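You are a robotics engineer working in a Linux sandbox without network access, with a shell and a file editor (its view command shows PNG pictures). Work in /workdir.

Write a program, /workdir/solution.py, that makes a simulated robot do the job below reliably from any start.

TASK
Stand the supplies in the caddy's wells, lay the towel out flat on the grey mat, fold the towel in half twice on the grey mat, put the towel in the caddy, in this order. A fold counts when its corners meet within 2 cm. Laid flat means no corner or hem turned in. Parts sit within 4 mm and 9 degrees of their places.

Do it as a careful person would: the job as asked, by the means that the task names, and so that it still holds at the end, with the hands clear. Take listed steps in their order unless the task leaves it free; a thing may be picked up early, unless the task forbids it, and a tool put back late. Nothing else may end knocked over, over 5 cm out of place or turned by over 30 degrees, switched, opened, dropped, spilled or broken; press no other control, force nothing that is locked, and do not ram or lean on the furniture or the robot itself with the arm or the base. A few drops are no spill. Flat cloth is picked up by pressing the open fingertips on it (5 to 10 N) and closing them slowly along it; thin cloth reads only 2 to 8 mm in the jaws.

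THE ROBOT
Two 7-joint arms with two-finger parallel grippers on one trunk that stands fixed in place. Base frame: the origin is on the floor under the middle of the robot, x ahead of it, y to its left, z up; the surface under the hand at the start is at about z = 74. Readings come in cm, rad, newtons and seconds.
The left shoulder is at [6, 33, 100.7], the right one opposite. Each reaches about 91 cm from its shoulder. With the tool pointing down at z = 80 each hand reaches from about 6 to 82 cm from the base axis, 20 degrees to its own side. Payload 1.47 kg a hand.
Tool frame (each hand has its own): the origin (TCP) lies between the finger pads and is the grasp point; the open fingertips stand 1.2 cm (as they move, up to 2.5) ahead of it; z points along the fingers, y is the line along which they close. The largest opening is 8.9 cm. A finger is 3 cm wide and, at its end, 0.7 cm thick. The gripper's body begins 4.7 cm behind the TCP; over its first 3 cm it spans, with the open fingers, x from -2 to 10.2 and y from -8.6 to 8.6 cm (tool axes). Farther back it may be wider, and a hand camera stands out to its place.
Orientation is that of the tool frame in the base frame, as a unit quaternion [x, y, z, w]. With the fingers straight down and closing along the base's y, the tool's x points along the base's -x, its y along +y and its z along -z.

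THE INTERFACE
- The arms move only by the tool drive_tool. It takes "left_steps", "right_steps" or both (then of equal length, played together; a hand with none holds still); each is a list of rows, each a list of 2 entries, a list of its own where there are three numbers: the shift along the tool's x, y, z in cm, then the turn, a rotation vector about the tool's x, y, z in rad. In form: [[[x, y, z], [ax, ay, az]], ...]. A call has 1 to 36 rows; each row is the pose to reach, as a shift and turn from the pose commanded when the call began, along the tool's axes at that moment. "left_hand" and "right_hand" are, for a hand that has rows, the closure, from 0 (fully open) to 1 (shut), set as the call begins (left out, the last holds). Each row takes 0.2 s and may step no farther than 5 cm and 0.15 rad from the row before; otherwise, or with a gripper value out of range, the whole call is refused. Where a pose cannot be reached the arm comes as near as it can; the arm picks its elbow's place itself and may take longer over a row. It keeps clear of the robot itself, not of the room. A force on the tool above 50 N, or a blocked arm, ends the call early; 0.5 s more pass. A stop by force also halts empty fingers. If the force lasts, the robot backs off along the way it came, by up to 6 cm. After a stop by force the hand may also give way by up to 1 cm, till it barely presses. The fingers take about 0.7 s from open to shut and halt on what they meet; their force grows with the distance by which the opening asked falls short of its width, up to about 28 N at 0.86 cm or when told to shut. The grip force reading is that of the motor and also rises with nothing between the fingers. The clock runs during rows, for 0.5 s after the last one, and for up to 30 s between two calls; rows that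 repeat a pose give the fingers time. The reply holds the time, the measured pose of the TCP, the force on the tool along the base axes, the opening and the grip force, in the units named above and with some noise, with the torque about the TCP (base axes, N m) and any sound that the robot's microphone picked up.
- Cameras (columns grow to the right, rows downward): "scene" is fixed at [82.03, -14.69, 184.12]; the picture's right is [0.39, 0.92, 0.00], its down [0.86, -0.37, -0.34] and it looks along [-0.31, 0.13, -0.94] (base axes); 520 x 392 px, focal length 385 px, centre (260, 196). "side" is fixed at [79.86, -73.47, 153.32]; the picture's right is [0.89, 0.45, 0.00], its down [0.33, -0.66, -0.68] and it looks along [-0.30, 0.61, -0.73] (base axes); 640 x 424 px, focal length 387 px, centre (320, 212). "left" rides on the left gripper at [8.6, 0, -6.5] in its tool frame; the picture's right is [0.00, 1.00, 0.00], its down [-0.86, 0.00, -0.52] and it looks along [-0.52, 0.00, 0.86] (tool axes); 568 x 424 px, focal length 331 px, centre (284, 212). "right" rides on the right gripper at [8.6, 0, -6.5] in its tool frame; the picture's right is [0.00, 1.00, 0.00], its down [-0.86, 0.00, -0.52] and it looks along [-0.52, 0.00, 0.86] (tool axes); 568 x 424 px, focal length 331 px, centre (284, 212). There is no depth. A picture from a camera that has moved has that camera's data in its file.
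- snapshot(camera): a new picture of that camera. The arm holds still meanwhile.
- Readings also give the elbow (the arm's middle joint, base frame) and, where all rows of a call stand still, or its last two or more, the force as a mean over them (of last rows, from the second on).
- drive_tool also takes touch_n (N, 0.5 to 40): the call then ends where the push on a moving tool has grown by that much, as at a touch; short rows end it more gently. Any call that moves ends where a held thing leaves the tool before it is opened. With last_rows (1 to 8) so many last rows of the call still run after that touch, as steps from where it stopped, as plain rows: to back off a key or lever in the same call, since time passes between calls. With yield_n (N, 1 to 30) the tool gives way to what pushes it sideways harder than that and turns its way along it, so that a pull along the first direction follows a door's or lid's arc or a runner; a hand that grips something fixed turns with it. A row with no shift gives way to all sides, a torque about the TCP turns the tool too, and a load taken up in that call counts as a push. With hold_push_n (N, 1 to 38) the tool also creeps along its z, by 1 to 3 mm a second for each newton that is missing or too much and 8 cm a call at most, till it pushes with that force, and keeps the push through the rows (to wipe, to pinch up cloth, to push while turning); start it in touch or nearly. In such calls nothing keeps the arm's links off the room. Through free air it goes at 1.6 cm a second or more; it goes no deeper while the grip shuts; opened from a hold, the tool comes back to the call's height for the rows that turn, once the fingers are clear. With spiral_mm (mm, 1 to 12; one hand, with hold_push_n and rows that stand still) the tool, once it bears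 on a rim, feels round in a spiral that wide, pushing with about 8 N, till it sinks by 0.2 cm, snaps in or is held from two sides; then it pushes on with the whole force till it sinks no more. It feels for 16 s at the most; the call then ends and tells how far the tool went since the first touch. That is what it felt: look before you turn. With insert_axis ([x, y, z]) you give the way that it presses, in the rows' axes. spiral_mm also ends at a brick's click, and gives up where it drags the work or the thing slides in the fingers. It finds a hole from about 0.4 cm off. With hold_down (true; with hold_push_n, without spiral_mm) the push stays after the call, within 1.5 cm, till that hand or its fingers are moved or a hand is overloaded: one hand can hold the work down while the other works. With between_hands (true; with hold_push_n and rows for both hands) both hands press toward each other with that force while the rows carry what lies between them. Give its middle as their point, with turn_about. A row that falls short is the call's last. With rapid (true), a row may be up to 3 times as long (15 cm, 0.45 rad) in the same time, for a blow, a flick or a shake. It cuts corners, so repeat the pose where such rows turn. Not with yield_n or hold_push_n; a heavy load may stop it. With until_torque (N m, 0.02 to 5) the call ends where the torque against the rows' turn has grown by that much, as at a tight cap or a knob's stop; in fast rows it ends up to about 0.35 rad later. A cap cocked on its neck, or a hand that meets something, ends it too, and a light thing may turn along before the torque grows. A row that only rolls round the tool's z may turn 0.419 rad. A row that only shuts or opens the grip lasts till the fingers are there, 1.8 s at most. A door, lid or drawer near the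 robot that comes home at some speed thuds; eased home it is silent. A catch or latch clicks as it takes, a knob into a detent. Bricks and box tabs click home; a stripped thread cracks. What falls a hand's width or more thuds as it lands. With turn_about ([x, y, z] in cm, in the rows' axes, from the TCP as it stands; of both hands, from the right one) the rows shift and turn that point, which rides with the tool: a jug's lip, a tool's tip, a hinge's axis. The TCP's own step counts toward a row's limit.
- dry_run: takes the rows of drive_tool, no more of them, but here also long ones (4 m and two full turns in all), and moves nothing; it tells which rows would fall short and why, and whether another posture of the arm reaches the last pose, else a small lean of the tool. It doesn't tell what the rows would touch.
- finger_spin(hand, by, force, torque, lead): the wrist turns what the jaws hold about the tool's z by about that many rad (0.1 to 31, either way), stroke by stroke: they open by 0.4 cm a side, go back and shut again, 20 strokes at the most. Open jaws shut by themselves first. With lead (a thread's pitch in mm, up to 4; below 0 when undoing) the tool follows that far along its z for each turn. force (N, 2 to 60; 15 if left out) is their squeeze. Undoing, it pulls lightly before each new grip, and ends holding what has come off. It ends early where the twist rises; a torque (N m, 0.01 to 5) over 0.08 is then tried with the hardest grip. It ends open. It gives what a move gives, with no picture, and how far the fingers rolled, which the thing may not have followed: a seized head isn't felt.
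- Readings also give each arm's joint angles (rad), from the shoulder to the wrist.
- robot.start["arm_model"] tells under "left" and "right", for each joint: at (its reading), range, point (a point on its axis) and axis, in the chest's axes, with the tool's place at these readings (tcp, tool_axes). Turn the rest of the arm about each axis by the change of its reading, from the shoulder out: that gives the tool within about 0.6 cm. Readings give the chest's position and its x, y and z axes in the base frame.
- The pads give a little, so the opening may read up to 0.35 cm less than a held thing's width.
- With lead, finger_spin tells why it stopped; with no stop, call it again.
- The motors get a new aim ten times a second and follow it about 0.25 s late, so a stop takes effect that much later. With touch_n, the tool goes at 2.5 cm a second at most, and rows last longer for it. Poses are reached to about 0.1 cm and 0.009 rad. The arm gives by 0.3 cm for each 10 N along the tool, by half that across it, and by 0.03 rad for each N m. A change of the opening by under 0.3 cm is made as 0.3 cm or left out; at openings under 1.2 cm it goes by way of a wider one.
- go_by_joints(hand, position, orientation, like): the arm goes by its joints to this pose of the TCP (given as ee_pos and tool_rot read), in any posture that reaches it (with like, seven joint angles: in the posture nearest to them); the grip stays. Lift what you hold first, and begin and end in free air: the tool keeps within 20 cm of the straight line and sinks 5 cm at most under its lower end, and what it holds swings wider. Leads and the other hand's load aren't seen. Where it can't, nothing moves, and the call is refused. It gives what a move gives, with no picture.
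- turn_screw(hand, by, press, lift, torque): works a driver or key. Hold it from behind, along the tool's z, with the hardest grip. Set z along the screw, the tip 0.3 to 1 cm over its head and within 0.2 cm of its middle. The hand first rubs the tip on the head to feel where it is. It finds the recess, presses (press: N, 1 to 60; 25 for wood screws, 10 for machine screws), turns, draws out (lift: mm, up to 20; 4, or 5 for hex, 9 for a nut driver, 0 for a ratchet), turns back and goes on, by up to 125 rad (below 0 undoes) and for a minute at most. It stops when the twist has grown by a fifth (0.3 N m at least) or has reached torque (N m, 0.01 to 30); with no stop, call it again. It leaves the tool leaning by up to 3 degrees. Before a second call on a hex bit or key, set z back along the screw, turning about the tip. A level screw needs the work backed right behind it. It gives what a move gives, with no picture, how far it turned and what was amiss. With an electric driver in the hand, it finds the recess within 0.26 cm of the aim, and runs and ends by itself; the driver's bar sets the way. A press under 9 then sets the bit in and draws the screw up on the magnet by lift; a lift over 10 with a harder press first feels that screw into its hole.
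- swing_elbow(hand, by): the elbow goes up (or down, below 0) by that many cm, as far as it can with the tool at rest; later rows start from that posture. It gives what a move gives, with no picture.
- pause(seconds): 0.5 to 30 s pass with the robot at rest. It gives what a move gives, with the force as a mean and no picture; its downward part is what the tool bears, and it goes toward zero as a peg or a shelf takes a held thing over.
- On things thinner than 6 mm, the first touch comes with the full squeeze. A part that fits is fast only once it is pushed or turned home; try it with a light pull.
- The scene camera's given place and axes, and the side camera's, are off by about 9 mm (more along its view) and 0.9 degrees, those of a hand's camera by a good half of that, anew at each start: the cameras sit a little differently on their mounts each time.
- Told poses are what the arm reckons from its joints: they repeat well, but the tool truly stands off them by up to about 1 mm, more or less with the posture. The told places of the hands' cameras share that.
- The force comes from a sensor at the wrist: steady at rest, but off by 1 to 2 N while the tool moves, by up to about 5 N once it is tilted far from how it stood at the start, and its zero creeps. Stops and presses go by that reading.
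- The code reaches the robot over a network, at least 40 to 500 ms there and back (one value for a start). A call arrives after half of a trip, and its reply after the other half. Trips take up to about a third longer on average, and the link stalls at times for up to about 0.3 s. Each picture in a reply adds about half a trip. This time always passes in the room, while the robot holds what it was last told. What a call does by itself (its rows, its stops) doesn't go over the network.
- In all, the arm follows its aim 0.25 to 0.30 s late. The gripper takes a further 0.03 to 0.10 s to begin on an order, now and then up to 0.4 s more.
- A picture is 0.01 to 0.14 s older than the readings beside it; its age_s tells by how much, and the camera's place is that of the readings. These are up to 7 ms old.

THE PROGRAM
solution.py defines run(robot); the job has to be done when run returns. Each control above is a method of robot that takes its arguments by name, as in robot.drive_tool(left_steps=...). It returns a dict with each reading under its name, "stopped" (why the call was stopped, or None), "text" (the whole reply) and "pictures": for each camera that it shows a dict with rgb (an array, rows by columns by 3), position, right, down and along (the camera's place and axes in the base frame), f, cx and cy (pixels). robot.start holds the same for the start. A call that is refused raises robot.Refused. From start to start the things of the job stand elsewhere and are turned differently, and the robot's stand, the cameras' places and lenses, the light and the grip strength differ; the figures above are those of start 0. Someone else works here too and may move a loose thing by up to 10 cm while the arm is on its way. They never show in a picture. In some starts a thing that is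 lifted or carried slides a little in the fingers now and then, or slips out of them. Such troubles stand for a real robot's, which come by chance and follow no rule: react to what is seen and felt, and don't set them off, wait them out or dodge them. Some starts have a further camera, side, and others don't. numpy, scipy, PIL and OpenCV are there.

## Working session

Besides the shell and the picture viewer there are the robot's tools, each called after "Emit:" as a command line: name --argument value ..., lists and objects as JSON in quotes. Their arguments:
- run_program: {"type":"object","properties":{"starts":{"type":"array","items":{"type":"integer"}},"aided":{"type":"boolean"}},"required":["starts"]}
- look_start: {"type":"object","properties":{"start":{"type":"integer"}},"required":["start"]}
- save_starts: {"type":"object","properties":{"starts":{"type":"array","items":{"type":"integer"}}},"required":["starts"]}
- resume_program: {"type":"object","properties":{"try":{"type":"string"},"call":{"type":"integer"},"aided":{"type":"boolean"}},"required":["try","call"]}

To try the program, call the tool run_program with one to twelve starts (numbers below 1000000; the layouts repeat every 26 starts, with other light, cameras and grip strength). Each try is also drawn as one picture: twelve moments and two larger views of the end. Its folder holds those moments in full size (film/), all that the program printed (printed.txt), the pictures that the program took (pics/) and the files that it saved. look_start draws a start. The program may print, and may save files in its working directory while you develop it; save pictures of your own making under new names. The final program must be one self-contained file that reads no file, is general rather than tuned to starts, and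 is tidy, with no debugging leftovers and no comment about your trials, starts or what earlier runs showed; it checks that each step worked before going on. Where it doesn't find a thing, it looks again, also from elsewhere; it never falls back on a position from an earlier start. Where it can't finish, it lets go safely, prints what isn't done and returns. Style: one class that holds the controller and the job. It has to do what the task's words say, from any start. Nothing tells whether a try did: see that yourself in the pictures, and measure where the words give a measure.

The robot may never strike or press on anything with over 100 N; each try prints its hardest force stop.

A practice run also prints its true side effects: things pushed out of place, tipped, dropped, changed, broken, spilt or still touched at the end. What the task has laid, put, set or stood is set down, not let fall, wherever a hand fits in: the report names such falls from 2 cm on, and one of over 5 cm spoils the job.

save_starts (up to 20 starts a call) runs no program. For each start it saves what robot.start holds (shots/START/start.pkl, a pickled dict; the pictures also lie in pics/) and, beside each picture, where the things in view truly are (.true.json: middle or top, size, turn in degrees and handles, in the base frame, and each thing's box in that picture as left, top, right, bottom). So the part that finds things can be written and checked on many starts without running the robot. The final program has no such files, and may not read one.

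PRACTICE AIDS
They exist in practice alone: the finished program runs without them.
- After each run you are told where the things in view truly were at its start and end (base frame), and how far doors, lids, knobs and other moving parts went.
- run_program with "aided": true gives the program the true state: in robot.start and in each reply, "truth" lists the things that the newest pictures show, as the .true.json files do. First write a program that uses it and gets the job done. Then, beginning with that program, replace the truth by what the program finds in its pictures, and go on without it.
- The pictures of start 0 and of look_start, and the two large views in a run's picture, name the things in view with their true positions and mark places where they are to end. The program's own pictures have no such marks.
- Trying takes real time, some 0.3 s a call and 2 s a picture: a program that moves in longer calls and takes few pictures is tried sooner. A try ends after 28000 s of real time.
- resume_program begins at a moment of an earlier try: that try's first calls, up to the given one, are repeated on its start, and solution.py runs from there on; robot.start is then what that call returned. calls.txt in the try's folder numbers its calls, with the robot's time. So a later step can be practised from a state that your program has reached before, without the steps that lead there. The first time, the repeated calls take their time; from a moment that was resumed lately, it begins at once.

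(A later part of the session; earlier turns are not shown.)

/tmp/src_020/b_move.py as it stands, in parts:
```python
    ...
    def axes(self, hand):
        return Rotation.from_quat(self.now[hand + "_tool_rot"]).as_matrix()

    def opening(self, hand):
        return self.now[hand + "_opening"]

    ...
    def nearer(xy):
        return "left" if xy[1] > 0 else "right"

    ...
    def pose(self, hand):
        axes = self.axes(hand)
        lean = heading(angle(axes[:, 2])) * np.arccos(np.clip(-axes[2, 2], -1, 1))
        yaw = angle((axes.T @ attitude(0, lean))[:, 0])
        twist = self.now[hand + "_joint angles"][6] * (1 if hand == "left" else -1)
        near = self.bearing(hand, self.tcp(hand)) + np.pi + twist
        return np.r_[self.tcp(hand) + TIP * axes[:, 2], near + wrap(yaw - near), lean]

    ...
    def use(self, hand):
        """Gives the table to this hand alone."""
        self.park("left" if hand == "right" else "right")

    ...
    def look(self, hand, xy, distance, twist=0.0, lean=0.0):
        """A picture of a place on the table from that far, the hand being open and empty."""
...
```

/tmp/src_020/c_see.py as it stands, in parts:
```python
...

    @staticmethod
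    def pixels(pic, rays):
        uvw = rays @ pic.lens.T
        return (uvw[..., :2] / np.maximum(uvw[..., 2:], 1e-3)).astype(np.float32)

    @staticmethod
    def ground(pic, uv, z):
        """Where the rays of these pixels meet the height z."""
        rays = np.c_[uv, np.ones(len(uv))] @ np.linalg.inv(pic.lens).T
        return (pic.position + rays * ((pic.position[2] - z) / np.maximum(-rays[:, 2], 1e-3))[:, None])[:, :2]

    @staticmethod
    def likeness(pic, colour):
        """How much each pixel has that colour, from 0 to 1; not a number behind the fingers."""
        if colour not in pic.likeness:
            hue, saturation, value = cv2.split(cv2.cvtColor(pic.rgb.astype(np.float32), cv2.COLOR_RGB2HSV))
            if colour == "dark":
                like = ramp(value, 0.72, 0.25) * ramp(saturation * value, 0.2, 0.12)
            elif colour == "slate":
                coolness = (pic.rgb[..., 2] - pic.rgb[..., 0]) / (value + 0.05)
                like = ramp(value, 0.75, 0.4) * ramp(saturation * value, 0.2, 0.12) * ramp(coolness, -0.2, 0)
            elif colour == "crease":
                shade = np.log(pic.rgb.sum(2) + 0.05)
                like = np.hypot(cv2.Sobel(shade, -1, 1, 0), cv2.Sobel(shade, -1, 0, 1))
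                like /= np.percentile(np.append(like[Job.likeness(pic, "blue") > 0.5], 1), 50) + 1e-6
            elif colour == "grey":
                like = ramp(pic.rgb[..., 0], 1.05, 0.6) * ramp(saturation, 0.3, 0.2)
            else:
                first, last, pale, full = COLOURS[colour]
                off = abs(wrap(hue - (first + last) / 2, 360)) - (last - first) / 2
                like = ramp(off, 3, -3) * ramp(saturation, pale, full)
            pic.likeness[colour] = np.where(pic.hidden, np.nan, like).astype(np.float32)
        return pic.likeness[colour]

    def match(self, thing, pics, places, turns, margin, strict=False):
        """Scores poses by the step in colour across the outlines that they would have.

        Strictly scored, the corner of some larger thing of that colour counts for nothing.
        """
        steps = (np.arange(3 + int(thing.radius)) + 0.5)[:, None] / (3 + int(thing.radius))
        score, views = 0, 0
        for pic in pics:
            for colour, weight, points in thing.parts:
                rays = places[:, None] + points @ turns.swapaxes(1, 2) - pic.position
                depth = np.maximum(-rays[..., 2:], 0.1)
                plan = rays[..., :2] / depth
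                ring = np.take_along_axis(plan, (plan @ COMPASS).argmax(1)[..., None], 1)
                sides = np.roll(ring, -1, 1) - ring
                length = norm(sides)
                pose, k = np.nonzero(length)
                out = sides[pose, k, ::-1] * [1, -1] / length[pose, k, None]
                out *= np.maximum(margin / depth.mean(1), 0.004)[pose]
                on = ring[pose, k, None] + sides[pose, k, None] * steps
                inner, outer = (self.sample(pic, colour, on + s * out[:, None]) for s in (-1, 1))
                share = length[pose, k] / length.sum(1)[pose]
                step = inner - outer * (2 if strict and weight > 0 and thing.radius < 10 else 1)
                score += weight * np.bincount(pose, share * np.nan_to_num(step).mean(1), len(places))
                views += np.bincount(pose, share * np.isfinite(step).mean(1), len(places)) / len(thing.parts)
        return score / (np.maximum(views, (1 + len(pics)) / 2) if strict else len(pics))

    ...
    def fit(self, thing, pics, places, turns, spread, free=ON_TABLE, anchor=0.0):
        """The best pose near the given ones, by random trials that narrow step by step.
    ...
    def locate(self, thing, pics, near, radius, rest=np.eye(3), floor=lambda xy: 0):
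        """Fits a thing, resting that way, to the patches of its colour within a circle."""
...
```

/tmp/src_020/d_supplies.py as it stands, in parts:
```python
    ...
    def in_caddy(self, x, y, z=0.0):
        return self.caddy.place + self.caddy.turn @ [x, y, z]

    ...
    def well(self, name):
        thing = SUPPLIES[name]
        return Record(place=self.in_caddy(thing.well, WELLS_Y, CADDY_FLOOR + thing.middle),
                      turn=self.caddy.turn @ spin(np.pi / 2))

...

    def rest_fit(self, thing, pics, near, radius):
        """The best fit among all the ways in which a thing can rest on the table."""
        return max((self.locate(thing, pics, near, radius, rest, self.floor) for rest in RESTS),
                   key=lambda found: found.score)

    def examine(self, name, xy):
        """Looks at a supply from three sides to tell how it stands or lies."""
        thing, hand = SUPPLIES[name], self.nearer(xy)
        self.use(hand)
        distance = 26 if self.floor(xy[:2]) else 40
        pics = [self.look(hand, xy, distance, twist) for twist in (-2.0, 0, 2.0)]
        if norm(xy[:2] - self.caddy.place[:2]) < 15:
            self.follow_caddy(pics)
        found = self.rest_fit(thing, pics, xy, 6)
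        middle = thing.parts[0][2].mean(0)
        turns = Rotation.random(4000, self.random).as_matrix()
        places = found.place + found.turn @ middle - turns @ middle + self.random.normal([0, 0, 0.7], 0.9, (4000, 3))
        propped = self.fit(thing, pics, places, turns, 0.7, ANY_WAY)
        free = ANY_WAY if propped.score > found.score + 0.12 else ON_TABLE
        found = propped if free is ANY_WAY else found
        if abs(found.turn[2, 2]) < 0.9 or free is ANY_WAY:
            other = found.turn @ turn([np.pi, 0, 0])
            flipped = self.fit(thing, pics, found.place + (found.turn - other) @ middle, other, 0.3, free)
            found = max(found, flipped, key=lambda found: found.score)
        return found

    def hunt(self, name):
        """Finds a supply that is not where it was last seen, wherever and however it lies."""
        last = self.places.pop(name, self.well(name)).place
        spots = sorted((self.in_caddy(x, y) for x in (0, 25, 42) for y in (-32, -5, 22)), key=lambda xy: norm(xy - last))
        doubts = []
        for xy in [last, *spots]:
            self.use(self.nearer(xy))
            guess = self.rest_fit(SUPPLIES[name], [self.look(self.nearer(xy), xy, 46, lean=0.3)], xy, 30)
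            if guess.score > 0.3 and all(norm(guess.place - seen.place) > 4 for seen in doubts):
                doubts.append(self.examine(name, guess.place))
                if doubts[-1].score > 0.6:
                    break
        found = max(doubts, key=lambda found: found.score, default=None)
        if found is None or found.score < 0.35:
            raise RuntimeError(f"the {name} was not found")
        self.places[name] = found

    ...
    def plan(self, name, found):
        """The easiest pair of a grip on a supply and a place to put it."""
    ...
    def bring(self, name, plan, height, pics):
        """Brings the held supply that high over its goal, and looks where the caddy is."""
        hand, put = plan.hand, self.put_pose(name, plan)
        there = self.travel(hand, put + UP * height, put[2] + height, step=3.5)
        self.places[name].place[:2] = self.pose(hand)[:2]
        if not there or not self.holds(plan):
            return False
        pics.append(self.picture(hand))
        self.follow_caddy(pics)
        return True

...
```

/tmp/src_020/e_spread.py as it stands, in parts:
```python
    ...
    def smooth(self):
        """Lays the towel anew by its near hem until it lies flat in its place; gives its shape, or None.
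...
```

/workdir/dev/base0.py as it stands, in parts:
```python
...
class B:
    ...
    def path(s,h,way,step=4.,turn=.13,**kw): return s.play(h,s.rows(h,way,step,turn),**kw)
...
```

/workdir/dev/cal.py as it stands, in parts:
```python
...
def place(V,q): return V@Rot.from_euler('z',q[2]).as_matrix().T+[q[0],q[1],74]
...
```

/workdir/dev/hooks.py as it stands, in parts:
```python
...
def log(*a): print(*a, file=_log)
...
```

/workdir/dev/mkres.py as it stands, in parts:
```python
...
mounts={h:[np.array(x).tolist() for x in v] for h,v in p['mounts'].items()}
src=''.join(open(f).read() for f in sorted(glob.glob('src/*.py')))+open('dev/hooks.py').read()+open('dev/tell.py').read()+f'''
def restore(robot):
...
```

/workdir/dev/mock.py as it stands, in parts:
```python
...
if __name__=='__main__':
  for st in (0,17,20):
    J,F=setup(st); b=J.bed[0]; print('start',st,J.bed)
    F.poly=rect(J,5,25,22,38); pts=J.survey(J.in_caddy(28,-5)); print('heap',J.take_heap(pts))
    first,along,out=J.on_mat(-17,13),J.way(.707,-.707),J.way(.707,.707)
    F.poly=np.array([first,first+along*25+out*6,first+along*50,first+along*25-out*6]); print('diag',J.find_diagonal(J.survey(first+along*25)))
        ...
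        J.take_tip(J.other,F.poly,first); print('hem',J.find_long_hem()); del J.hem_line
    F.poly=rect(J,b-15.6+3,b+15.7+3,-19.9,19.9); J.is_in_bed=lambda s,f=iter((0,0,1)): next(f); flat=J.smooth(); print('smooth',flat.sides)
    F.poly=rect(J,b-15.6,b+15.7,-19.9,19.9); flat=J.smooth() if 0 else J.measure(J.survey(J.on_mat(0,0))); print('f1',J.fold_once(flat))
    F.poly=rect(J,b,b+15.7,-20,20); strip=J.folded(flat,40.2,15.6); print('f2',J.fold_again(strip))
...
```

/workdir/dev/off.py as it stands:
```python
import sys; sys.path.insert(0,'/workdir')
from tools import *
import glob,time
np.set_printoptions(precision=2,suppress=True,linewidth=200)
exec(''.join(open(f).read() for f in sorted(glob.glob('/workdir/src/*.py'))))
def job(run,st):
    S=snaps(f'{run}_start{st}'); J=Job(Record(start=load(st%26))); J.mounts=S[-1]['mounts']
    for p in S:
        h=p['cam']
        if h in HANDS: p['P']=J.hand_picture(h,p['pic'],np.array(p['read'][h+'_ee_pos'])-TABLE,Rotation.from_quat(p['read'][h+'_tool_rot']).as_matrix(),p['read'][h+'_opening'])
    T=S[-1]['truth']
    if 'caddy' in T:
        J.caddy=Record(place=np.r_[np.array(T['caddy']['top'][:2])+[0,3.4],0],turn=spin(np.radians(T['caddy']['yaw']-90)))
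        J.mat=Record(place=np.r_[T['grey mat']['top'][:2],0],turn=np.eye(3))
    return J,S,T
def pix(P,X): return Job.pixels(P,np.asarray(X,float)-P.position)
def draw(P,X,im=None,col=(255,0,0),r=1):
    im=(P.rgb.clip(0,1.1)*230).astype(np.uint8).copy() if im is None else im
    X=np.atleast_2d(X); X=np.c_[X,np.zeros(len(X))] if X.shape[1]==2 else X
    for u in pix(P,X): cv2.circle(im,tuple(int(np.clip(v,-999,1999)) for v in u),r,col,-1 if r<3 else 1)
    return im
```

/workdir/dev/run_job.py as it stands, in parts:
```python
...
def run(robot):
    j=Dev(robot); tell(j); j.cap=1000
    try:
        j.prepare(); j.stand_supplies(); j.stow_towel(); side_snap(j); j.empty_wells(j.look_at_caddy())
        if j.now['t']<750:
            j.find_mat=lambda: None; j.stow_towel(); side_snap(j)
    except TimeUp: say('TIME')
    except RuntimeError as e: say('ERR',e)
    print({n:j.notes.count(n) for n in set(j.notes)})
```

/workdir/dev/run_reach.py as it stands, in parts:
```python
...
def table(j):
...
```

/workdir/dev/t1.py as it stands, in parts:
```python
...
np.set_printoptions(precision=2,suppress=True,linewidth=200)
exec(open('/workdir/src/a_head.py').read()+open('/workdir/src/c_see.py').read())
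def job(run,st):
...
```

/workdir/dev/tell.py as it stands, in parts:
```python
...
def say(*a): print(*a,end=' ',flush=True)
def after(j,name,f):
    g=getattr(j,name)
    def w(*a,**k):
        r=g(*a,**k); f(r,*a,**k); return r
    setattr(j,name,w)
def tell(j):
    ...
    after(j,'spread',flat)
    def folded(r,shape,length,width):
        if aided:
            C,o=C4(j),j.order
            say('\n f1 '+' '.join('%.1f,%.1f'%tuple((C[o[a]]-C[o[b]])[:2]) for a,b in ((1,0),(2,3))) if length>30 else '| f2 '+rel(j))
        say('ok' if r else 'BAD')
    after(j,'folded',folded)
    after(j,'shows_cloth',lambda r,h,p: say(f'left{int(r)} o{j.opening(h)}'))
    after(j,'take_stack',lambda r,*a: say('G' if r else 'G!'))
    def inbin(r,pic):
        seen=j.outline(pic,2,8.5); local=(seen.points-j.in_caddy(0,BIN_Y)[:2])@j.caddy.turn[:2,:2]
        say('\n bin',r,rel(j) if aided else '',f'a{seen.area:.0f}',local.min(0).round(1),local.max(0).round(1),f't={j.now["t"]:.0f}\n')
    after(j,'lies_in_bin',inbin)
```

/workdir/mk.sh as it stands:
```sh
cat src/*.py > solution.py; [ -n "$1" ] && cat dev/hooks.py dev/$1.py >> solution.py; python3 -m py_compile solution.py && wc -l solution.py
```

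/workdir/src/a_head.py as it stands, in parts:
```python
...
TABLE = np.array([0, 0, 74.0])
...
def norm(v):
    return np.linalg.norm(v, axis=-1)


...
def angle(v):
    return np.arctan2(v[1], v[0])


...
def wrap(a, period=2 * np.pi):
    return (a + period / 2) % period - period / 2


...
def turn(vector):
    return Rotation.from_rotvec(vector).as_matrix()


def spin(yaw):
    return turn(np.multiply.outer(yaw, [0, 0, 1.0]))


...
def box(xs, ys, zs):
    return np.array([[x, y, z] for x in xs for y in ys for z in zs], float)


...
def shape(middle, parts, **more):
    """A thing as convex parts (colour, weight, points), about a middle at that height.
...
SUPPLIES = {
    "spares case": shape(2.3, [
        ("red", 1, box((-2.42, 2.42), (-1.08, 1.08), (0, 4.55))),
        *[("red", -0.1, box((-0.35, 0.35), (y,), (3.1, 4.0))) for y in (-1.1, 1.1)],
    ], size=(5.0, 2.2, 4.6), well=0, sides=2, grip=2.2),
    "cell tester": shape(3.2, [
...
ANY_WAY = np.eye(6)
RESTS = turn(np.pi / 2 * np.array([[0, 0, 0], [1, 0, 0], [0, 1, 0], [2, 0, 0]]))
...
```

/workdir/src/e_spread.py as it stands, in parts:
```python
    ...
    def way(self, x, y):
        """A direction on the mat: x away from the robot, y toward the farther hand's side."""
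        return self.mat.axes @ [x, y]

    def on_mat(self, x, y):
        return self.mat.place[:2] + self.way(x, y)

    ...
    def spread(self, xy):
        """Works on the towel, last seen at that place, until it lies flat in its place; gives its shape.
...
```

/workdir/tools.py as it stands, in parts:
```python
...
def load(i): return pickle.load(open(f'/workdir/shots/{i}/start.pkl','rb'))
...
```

View /workdir/v/a.png

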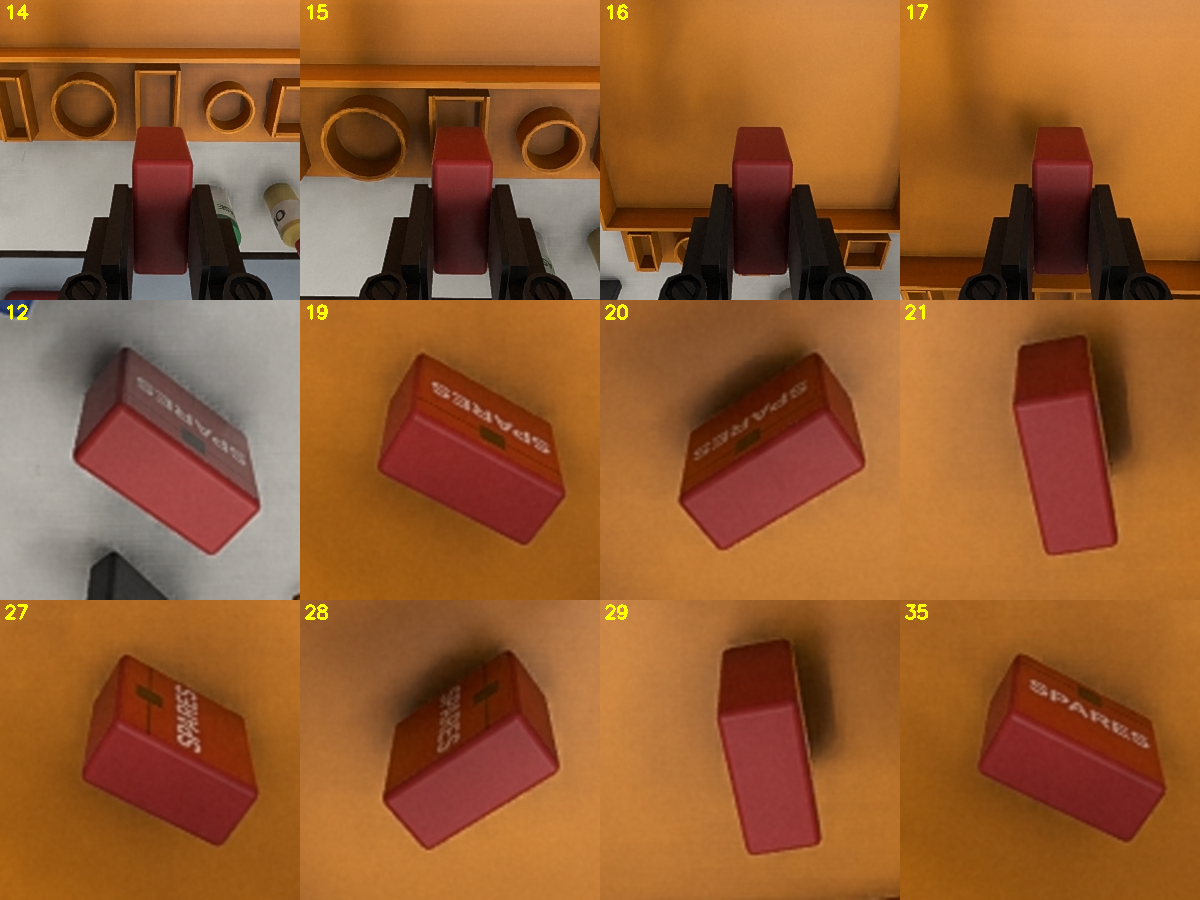

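```bash
cd /workdir && cat > dev/t11.py <<'E'
exec(open('/workdir/dev/off.py').read())
import os,re
cases=[]
for d in sorted(glob.glob('runs/0*_start*')):
    if not os.path.exists(d+'/log.txt'): continue
    L=open(d+'/log.txt').read().split('\n')
    for i,l in enumerate(L):
        if l.strip().startswith('>examine'):
            idx=[]
            for m in L[i+1:]:
                if 'SNAP' in m: idx.append(int(m.split()[1]))
                if m.strip().startswith('<examine'): cases.append((d[5:],' '.join(l.split()[1:3]),idx,m.strip()[9:].split('turn=')[-1])); break
for c in cases: print(*c)
pickle.dump(cases,open('/tmp/cases.pkl','wb'))
E
python3 dev/t11.py | cut -c1-170
```

```text
015_start0 grease pot [33, 34, 35] (yaw71 z[0. 0. 1.]) score=0.86} TRUE [44.4, 24.7, 76.7] -95.0 0
015_start0 shaft oiler [47, 48, 49] (yaw91 z[0. 0. 1.]) score=0.80} TRUE [43.4, 10.5, 78.5] -16.0 0
015_start0 shaft oiler [56, 57, 58] (yaw22 z[0. 0. 1.]) score=0.78} TRUE [36.7, 24.6, 78.5] 10.0 0
015_start0 shaft oiler [65, 66, 67] (yaw111 z[0. 0. 1.]) score=0.78} TRUE [36.7, 25.0, 78.5] 7.0 0
015_start13 spares case [18, 19, 20] (yaw-89 z[0. 0. 1.]) score=0.77} TRUE [39.7, 64.7, 76.7] 90.0 0
015_start13 receiver battery [37, 38, 39] (yaw177 z[0. 0. 1.]) score=0.69} TRUE [29.2, 65.2, 77.2] -2.0 0
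015_start13 grease pot [46, 47, 48] (yaw-24 z[0. 0. 1.]) score=0.87} TRUE [43.8, 64.6, 76.7] 40.0 0
015_start13 shaft oiler [55, 56, 57] (yaw-137 z[0. 0. 1.]) score=0.68} TRUE [34.3, 65.3, 78.5] -7.0 0
015_start13 shaft oiler [64, 65, 66] (yaw-161 z[0. 0. 1.]) score=0.68} TRUE [33.9, 65.2, 78.5] -12.0 0
015_start17 receiver battery [28, 29, 30] (yaw0 z[0. 0. 1.]) score=0.68} TRUE [29.9, 69.6, 77.2] 0.0 0
015_start17 receiver battery [34, 35, 36] (yaw95 z[-0.08  1.    0.  ]) score=0.79} TRUE [35.6, 75.9, 75.5] -43.0 90
015_start17 receiver battery [42, 43, 44] (yaw-91 z[-0.02 -1.    0.  ]) score=0.69} TRUE [39.6, 55.4, 75.9] -129.0 90
015_start17 receiver battery [50, 51, 52] (yaw1 z[0. 0. 1.]) score=0.73} TRUE [39.6, 53.1, 77.2] 90.0 0
015_start17 receiver battery [59, 60, 61] (yaw90 z[0. 0. 1.]) score=0.68} TRUE [29.3, 69.7, 77.2] 179.0 0
015_start19 grease pot [33, 34, 35] (yaw-25 z[0. 0. 1.]) score=0.86} TRUE [44.4, 24.5, 76.7] -21.0 0
015_start2 grease pot [30, 31, 32] (yaw-20 z[0. 0. 1.]) score=0.86} TRUE [39.5, 38.3, 76.3] 154.0 0
015_start2 grease pot [39, 40, 41] (yaw-144 z[0. 0. 1.]) score=0.86} TRUE [49.0, 29.1, 76.7] 154.0 0
015_start24 receiver battery [28, 29, 30] (yaw180 z[0.1  0.03 0.99]) score=0.78} TRUE [34.6, 59.5, 77.2] -180.0 0
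015_start25 receiver battery [25, 26, 27] (yaw-36 z[0. 0. 1.]) score=0.92} TRUE [37.6, -5.1, 76.8] 55.0 0
015_start25 receiver battery [31, 32, 33] (yaw-126 z[0. 0. 1.]) score=1.01} TRUE [41.0, -1.1, 76.8] 54.0 0
015_start25 receiver battery [40, 41, 42] (yaw1 z[0. 0. 1.]) score=0.76} TRUE [34.5, -10.4, 77.2] -179.0 0
015_start25 receiver battery [49, 50, 51] (yaw-179 z[0. 0. 1.]) score=0.82} TRUE [34.9, -9.9, 77.2] -90.0 0
015_start25 receiver battery [55, 56, 57] (yaw-94 z[ 1.   -0.02 -0.01]) score=0.80} TRUE [36.7, -10.4, 77.7] -7.0 90
015_start25 receiver battery [63, 64, 65] (yaw-90 z[-0. -1.  0.]) score=0.67} TRUE [44.4, -24.4, 75.9] -129.0 90
015_start25 receiver battery [71, 72, 73] (yaw-0 z[0. 0. 1.]) score=0.80} TRUE [44.4, -26.1, 77.2] 90.0 0
015_start25 receiver battery [77, 78, 79] (yaw-64 z[0. 0. 1.]) score=0.80} TRUE [41.8, -21.8, 77.2] 114.0 0
015_start25 shaft oiler [96, 97, 98] (yaw-144 z[0. 0. 1.]) score=0.73} TRUE [39.1, -9.8, 78.5] -3.0 0
015_start5 spares case [16, 17, 18] (yaw117 z[-0.01  0.01  1.  ]) score=0.88} TRUE [75.8, 36.1, 76.3] -61.0 0
015_start5 spares case [25, 26, 27] (yaw91 z[0. 0. 1.]) score=0.65} TRUE [39.0, 34.4, 76.7] 90.0 0
015_start5 spares case [34, 35, 36] (yaw-89 z[0. 0. 1.]) score=0.65} TRUE [39.1, 34.8, 76.7] 89.0 0
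015_start6 grease pot [33, 34, 35] (yaw-150 z[0. 0. 1.]) score=0.87} TRUE [44.2, 53.4, 76.7] 116.0 0
016_start5 spares case [16, 17, 18] (yaw-61 z[0.06 0.04 1.  ]) score=0.83} TRUE [75.8, 36.1, 76.3] -61.0 0
020_start1 spares case [15, 16, 17] (yaw-126 z[-0.82  0.55 -0.15]) score=0.98} TRUE [40.8, 36.4, 75.1] -38.0 90
020_start1 spares case [23, 24, 25] (yaw-88 z[-1.   -0.03  0.  ]) score=1.00} TRUE [44.6, 15.7, 75.5] 91.0 90
020_start1 spares case [29, 30, 31] (yaw-103 z[-0.97  0.22  0.  ]) score=1.00} TRUE [46.0, 15.6, 75.5] 76.0 90
020_start1 spares case [37, 38, 39] (yaw-179 z[0. 0. 1.]) score=0.59} TRUE [44.4, 13.3, 76.7] 0.0 0
020_start1 receiver battery [62, 63, 64] (yaw-90 z[0. 0. 1.]) score=0.92} TRUE [65.8, 29.3, 76.8] -91.0 0
020_start14 receiver battery [25, 26, 27] (yaw-178 z[0.02 1.   0.01]) score=0.82} TRUE [36.5, 25.5, 75.5] 175.0 90
020_start14 receiver battery [33, 34, 35] (yaw1 z[ 0.01 -1.    0.  ]) score=0.63} TRUE [45.2, 5.6, 75.9] -128.0 90
020_start14 receiver battery [41, 42, 43] (yaw91 z[ 0.06 -0.06  1.  ]) score=0.66} TRUE [44.9, 3.6, 77.2] 91.0 0
020_start17 receiver battery [25, 26, 27] (yaw127 z[0. 0. 1.]) score=1.05} TRUE [28.0, 81.3, 76.8] -55.0 0
020_start20 grease pot [30, 31, 32] (yaw-76 z[0. 0. 1.]) score=0.80} TRUE [47.0, 0.9, 76.3] 93.0 0
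020_start23 receiver battery [25, 26, 27] (yaw43 z[0. 0. 1.]) score=0.92} TRUE [64.6, 28.8, 76.8] 44.0 0
020_start25 shaft oiler [35, 36, 37] (yaw179 z[0.02 1.   0.  ]) score=0.93} TRUE [39.2, -2.3, 75.3] -1.0 90
020_start25 shaft oiler [43, 44, 45] (yaw-89 z[ 0.02 -1.    0.  ]) score=0.88} TRUE [45.2, -25.8, 75.7] -179.0 90
020_start25 shaft oiler [51, 52, 53] (yaw-131 z[0. 0. 1.]) score=0.77} TRUE [44.2, -26.6, 78.5] 47.0 0
020_start3 spares case [19, 20, 21] (yaw90 z[-0.01  1.    0.  ]) score=0.71} TRUE [39.6, 10.1, 76.7] -89.0 0
020_start3 spares case [27, 28, 29] (yaw90 z[-0.  1.  0.]) score=0.66} TRUE [39.6, 9.1, 76.9] 92.0 90
020_start3 spares case [35, 36, 37] (yaw-89 z[-0. -0. -1.]) score=0.68} TRUE [39.7, 8.8, 76.7] 91.0 180
020_start3 spares case [43, 44, 45] (yaw91 z[0. 0. 1.]) score=0.69} TRUE [39.5, 10.9, 76.7] 90.0 180
020_start9 grease pot [30, 31, 32] (yaw77 z[0. 0. 1.]) score=0.76} TRUE [35.9, 36.3, 76.3] -98.0 0
```

```bash
cd /workdir && cat > dev/t12.py <<'E'
exec(open('/workdir/dev/off.py').read())
cases=[c for c in pickle.load(open('/tmp/cases.pkl','rb')) if c[1].startswith('spares')]
thing=SUPPLIES['spares case']
def marks(col,xs,zs): return shape(2.3,[(col,1,box(xs,(y,),zs)) for y in (-1.1,1.1)])
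M={'red':marks('red',(-.35,.35),(3.1,4.0)),'R':marks('R',(-.35,.35),(3.1,4.0)),'G':marks('G',(-2,2),(1.7,2.7))}
cache={}
for run,name,idx,res in cases:
    r,st=run.split('_start')
    if run not in cache: cache={run:job(r,int(st))}
    J,S,T=cache[run]; pics=[S[i]['P'] for i in idx]; t=S[idx[0]]['truth'][name]
    for P in pics:
        P.likeness['R']=np.where(P.hidden,np.nan,np.log(P.rgb[...,0]+.05)).astype(np.float32); P.likeness['G']=np.where(P.hidden,np.nan,np.log(P.rgb[...,1]+.05)).astype(np.float32)
    f=J.rest_fit(thing,pics,np.array(t['centre'])-TABLE,6)
    out=[]
    for k in range(4):
        g=J.fit(thing,pics,f.place,f.turn@turn([0,k*np.pi/2,0]),.2,ANY_WAY)
        out.append(f"z{g.turn[2,2]:+.0f} {g.score:.2f} "+' '.join('%+.2f'%J.match(m,pics,g.place[None],g.turn[None],.35)[0] for m in M.values()))
    print(run,t['tilt'],' | '.join(out))
E
python3 dev/t12.py
```

```text
015_start13 0 z+1 0.76 -0.06 -0.05 -0.05 | z+0 0.76 +0.07 -0.01 +0.02 | z-1 0.74 +0.13 +0.07 +0.02 | z-0 0.74 +0.15 -0.04 -0.01
015_start5 0 z+1 0.87 +0.11 -0.16 +0.12 | z+0 0.65 +0.15 -0.02 -0.16 | z-1 0.88 +0.15 -0.02 +0.12 | z+0 0.65 +0.04 +0.01 -0.16
015_start5 0 z+1 0.70 -0.03 -0.11 +0.22 | z+0 0.69 +0.17 +0.02 -0.05 | z-1 0.76 -0.19 -0.11 +0.10 | z-0 0.68 +0.24 -0.09 -0.07
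015_start5 0 z+1 0.71 -0.22 -0.19 -0.03 | z+0 0.60 +0.21 -0.01 -0.07 | z-1 0.71 -0.23 -0.14 +0.12 | z-0 0.64 +0.15 -0.06 +0.01
016_start5 0 z+1 0.83 +0.02 -0.15 -0.03 | z-0 0.74 -0.01 +0.01 -0.21 | z-1 0.81 +0.19 +0.01 +0.03 | z+0 0.75 -0.03 +0.04 -0.20
020_start1 90 z-0 1.02 -0.31 -0.48 +1.02 | z-0 0.99 -0.99 +0.25 -0.14 | z+0 0.97 +0.18 +0.01 +0.79 | z+0 0.94 -0.73 +0.19 -0.14
020_start1 90 z-0 0.98 -0.63 -0.69 +0.80 | z+0 0.73 -0.61 +0.11 -0.10 | z+0 0.92 +0.09 +0.04 +0.73 | z-0 0.73 -0.43 +0.08 -0.11
020_start1 90 z-0 1.00 -0.75 -0.72 +1.21 | z+0 0.76 -0.53 +0.11 -0.09 | z+0 0.90 +0.15 -0.02 +1.09 | z+0 0.76 -0.79 +0.18 -0.09
020_start1 0 z+1 0.61 -0.03 -0.14 +0.14 | z+0 0.58 +0.05 +0.04 -0.07 | z-1 0.60 +0.01 -0.02 +0.15 | z-0 0.59 +0.05 +0.03 -0.08
020_start3 0 z-0 0.69 +0.03 +0.02 -0.07 | z-1 0.66 +0.11 +0.02 +0.08 | z-0 0.69 +0.02 +0.03 -0.05 | z+1 0.68 -0.06 -0.14 +0.03
020_start3 90 z-0 0.64 -0.03 -0.01 +0.26 | z-1 0.57 +0.11 +0.05 -0.04 | z-0 0.63 +0.00 -0.06 +0.27 | z+1 0.57 +0.05 +0.05 -0.06
020_start3 180 z-1 0.65 +0.02 -0.06 +0.13 | z-0 0.62 +0.02 +0.04 +0.00 | z+1 0.66 -0.01 -0.03 +0.05 | z+0 0.64 +0.04 +0.02 +0.01
020_start3 180 z+1 0.67 -0.02 -0.03 +0.05 | z-0 0.67 +0.04 -0.00 -0.05 | z-1 0.66 +0.03 -0.06 +0.11 | z-0 0.67 +0.03 +0.05 -0.04
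```

```bash
cd /workdir && python3 - <<'E'
def sub(s,a,b):
    assert s.count(a)==1,(s.count(a),a); return s.replace(a,b)
def between(s,a,b,new):
    i=s.index(a); j=s.index(b,i) if b else len(s); return s[:i]+new+s[j:]
p='src/a_head.py'; s=open(p).read()
s=sub(s,'''        *[("red", -0.1, box((-0.35, 0.35), (y,), (3.1, 4.0))) for y in (-1.1, 1.1)],
''','''        *[("light", -0.15, box((-0.35, 0.35), (y,), (3.1, 4.0))) for y in (-1.1, 1.1)],
        *[("light", 0.1, box((-2, 2), (y,), (1.7, 2.7))) for y in (-1.1, 1.1)],
''')
open(p,'w').write(s)
p='src/c_see.py'; s=open(p).read()
s=sub(s,'''            elif colour == "crease":
                shade = np.log(pic.rgb.sum(2) + 0.05)
''','''            elif colour == "light":
                like = shade
            elif colour == "crease":
''')
s=sub(s,'''            if colour == "dark":
''','''            shade = np.log(pic.rgb.sum(2) + 0.05)
            if colour == "dark":
''')
s=sub(s,"step = inner - outer * (2 if strict and weight > 0 and thing.radius < 10 else 1)","step = inner - outer * (2 if strict and weight > 0.2 and thing.radius < 10 else 1)")
open(p,'w').write(s)
p='src/d_supplies.py'; s=open(p).read()
s=between(s,"    def rest_fit(","        thing, hand = SUPPLIES[name], self.nearer(xy)",'''    @staticmethod
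    def likeliest(fits, expected):
        """The best fit; between like ones, that in which the thing's top points as expected."""
        return max(fits, key=lambda found: found.score + 0.1 * (found.turn[:, 2] @ expected.turn[:, 2] > 0.9))

    def rest_fit(self, thing, pics, near, radius, expected):
        """The best fit among all the ways in which a thing can rest on the table."""
        return self.likeliest([self.locate(thing, pics, near, radius, rest, self.floor) for rest in RESTS], expected)

    def examine(self, name, xy, expected):
        """Looks at a supply from three sides to tell how it stands or lies."""
''')
s=sub(s,"found = self.rest_fit(thing, pics, xy, 6)","found = self.rest_fit(thing, pics, xy, 6, expected)")
s=sub(s,"            found = max(found, flipped, key=lambda found: found.score)\n","            found = self.likeliest([found, flipped], expected)\n")
s=between(s,"        last = self.places.pop(name","                if doubts[-1].score > 0.6:",'''        last, doubts = self.places.pop(name, self.well(name)), []
        spots = [self.in_caddy(x, y) for x in (0, 25, 42) for y in (-32, -5, 22)]
        for xy in sorted([last.place, *spots], key=lambda xy: norm(xy - last.place)):
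            self.use(self.nearer(xy))
            guess = self.rest_fit(SUPPLIES[name], [self.look(self.nearer(xy), xy, 46, lean=0.3)], xy, 30, last)
            if guess.score > 0.3 and all(norm(guess.place - seen.place) > 4 for seen in doubts):
                doubts.append(self.examine(name, guess.place, last))
''')
s=sub(s,"        self.places[name].place[:2] = self.pose(hand)[:2]\n","        self.places[name] = Record(place=np.r_[self.pose(hand)[:2], 0], turn=self.axes(hand) @ plan.turn)\n")
open(p,'w').write(s)
E
cat > dev/t12.py <<'E'
exec(open('/workdir/dev/off.py').read())
cases=[c for c in pickle.load(open('/tmp/cases.pkl','rb')) if c[1].startswith('spares')]
thing=SUPPLIES['spares case']
cache={}
for run,name,idx,res in cases:
    r,st=run.split('_start')
    if run not in cache: cache={run:job(r,int(st))}
    J,S,T=cache[run]; pics=[S[i]['P'] for i in idx]; t=S[idx[0]]['truth'][name]
    F=[J.locate(thing,pics,np.array(t['centre'])-TABLE,6,rest,J.floor) for rest in RESTS]
    f=max(F,key=lambda f:f.score); g=J.fit(thing,pics,f.place,f.turn@turn([np.pi,0,0]),.3)
    print(run,t['tilt'],np.array([f.score for f in F]),'flip %.2f'%g.score,f.turn[:,2],f.place+TABLE-t['centre'])
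for run in ('020_start1','020_start3','020_start9','020_start17','020_start25','020_start12'):
    r,st=run.split('_start'); J,S,T=job(r,int(st)); t=S[12]['truth']['spares case']
    f=J.fit(thing,[S[12]['P'],S[13]['P']],np.array(t['centre'])-TABLE,spin(np.radians(t['yaw'])),.3); print(run,'%.2f'%f.score,f.place+TABLE-t['centre'],wrap(np.degrees(angle(f.turn[:,0]))-t['yaw'],180).round(1))
E
python3 dev/t12.py
```

```text
015_start13 0 [0.78 0.18 0.55 0.78] flip 0.77 [0. 0. 1.] [-0.05 -0.07  0.  ]
015_start5 0 [0.79 0.21 0.59 0.76] flip 0.74 [0. 0. 1.] [ 0.15 -0.23  0.  ]
015_start5 0 [0.7  0.17 0.51 0.69] flip 0.69 [0. 0. 1.] [-0.06  0.05  0.  ]
015_start5 0 [0.68 0.18 0.46 0.65] flip 0.65 [0. 0. 1.] [0.02 0.05 0.  ]
016_start5 0 [0.77 0.23 0.58 0.66] flip 0.66 [0. 0. 1.] [ 0.23 -0.16  0.  ]
020_start1 90 [ 0.    1.11  0.15 -0.02] flip 1.07 [0.61 0.79 0.  ] [ 0.07 -0.02  0.  ]
020_start1 90 [0.15 1.06 0.18 0.06] flip 0.99 [-1.   -0.03  0.  ] [-0.05  0.09  0.  ]
020_start1 90 [0.22 1.07 0.17 0.16] flip 1.02 [-0.97  0.22  0.  ] [-0.15  0.1   0.  ]
020_start1 0 [0.65 0.18 0.48 0.62] flip 0.60 [0. 0. 1.] [ 0.05 -0.07  0.  ]
020_start3 0 [0.72 0.18 0.7  0.73] flip 0.71 [-0. -0. -1.] [-0.03  0.01 -0.05]
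020_start3 90 [0.46 0.11 0.69 0.49] flip 0.69 [-0.  1.  0.] [ 0.03  0.02 -0.08]
020_start3 180 [0.7  0.18 0.65 0.72] flip 0.69 [-0. -0. -1.] [-0.04  0.04 -0.05]
020_start3 180 [0.71 0.18 0.66 0.73] flip 0.70 [ 0.  0. -1.] [ 0.04  0.02 -0.05]
020_start1 0.96 [-0.02  0.04  0.  ] 0.8
020_start3 0.89 [-0.07  0.04  0.  ] -0.3
020_start9 0.92 [-0.15  0.06  0.  ] -0.1
020_start17 0.97 [-0.02  0.01  0.  ] 0.7
020_start25 0.92 [0.09 0.   0.  ] -0.8
020_start12 0.94 [-0.11 -0.08  0.  ] -0.0
```

```bash
cd /workdir && sed -i 's/("light", -0.15, box/("light", -0.3, box/' src/a_head.py && python3 - <<'E'
s=open('dev/mock.py').read()
s=s.replace("first,along,out=J.on_mat(-17,13),J.way(.707,-.707),J.way(.707,.707)","first,along,out=J.line.first,J.line.along,J.line.out; print(first,along,out)")
s=s.replace("flat=J.smooth(); print","flat=J.spread(J.on_mat(0,0)); print").replace("J.smooth() if 0 else ","").replace("for st in (0,17,20)","for st in (0,17,20,25)")
open('dev/mock.py','w').write(s)
s=open('dev/tell.py').read()
s=s.replace("    after(j,'take_stack'","    after(j,'pinch',lambda r,h,p,o,sw=None: sw is None or say(f'o{j.opening(h)}'))\n    after(j,'take_stack'")
open('dev/tell.py','w').write(s)
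E
python3 dev/mock.py 2>&1 | cut -c1-150
```

```text
start 0 [-2.  0.]
heap True
[ 32.  -11.2] [ 0.7  -0.71] [0.71 0.7 ]
diag True
hem False
hem False
smooth [39.7  31.21 39.55 31.08]
f1 True
f2 True
[20.28 15.9  20.21 15.88]
left True [58.43 -8.38  7.    3.93  0.    0.  ]
release at [ 21.76 -15.95   1.75   3.93   0.     0.  ] 1.3943855309989734
left True [58.79 -8.09  7.    3.93  0.    0.  ]
release at [ 8.3  -6.    1.    2.36  0.   -0.  ] -0.18534794999569426
stow False
True
out True
release at [0.26 0.09 4.   4.05 0.   0.  ] -0.0
['spares case', 'cell tester', 'receiver battery', 'grease pot', 'shaft oiler'] 361.39999999999975
start 17 [-2.  0.]
heap True
[32.   7.8] [0.7  0.71] [ 0.71 -0.7 ]
diag True
hem False
hem False
smooth [39.52 31.06 39.54 31.06]
f1 True
f2 True
[20.18 15.96 20.22 15.91]
left True [58.47 36.59  7.    3.93  0.    0.  ]
release at [ 21.8  -15.98   1.75   3.93   0.     0.  ] 0.6703172530265515
left True [58.77 36.89  7.    3.93  0.    0.  ]
release at [ 8.3  -6.    1.    2.36  0.   -0.  ] -1.1592875982083037
stow False
True
out True
release at [ 0.24 -0.11  4.    3.73 -0.    0.  ] 0.0
['spares case', 'cell tester', 'receiver battery', 'grease pot', 'shaft oiler'] 336.3999999999998
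start 20 [-8.3  0. ]
heap True
[ 40.  -37.2] [ 0.6 -0.8] [0.8 0.6]
diag True
hem False
hem False
smooth [39.57 31.14 39.67 31.24]
f1 True
f2 True
[20.15 15.93 20.24 15.96]
left True [ 52.18 -38.37   7.     3.93   0.    -0.  ]
release at [ 15.51 -15.94   1.75   3.93   0.     0.  ] -0.8364619113095069
left True [ 52.44 -38.09   7.     3.93   0.     0.  ]
release at [ 8.3  -6.    1.    2.36  0.    0.  ] 0.9606162138798595
stow False
True
out True
release at [ 0.24 -0.06  4.    3.52 -0.    0.  ] -0.0
['spares case', 'cell tester', 'receiver battery', 'grease pot', 'shaft oiler'] 338.59999999999974
start 25 [-8.3  1.7]
heap True
[ 36.1 -42.2] [ 0.6 -0.8] [0.8 0.6]
diag True
hem False
hem False
smooth [39.61 31.18 39.57 31.16]
f1 True
f2 True
[20.17 15.93 20.24 15.91]
left True [ 57.16 -43.38   7.     3.92   0.    -0.  ]
release at [ 15.49 -15.96   1.75   3.92   0.     0.  ] -0.9217284891999498
left True [ 57.46 -43.1    7.     3.92   0.    -0.  ]
release at [ 8.3  -6.    1.    2.36 -0.   -0.  ] 0.8366353308008669
stow False
True
out True
release at [ 0.19 -0.04  4.    3.35 -0.    0.  ] -0.0
['spares case', 'cell tester', 'receiver battery', 'grease pot', 'shaft oiler'] 336.7999999999997
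```

```bash
cd /workdir && sed -i 's/j.cap=1000/j.cap=1050/; s/<750/<760/' dev/run_job.py && sed -i '1,/^def run/{/^def run/!d}' dev/run_job.py && cat dev/run_job.py && echo 'cat src/*.py > solution.py; [ -n "$1" ] && cat dev/hooks.py dev/tell.py dev/$1.py >> solution.py; python3 -m py_compile solution.py && wc -l solution.py' > mk.sh && sh mk.sh run_job
```

```text
def run(robot):
    j=Dev(robot); tell(j); j.cap=1050
    try:
        j.prepare(); j.stand_supplies(); j.stow_towel(); side_snap(j); j.empty_wells(j.look_at_caddy())
        if j.now['t']<760:
            j.find_mat=lambda: None; j.stow_towel(); side_snap(j)
    except TimeUp: say('TIME')
    except RuntimeError as e: say('ERR',e)
    print({n:j.notes.count(n) for n in set(j.notes)})
1430 solution.py
```

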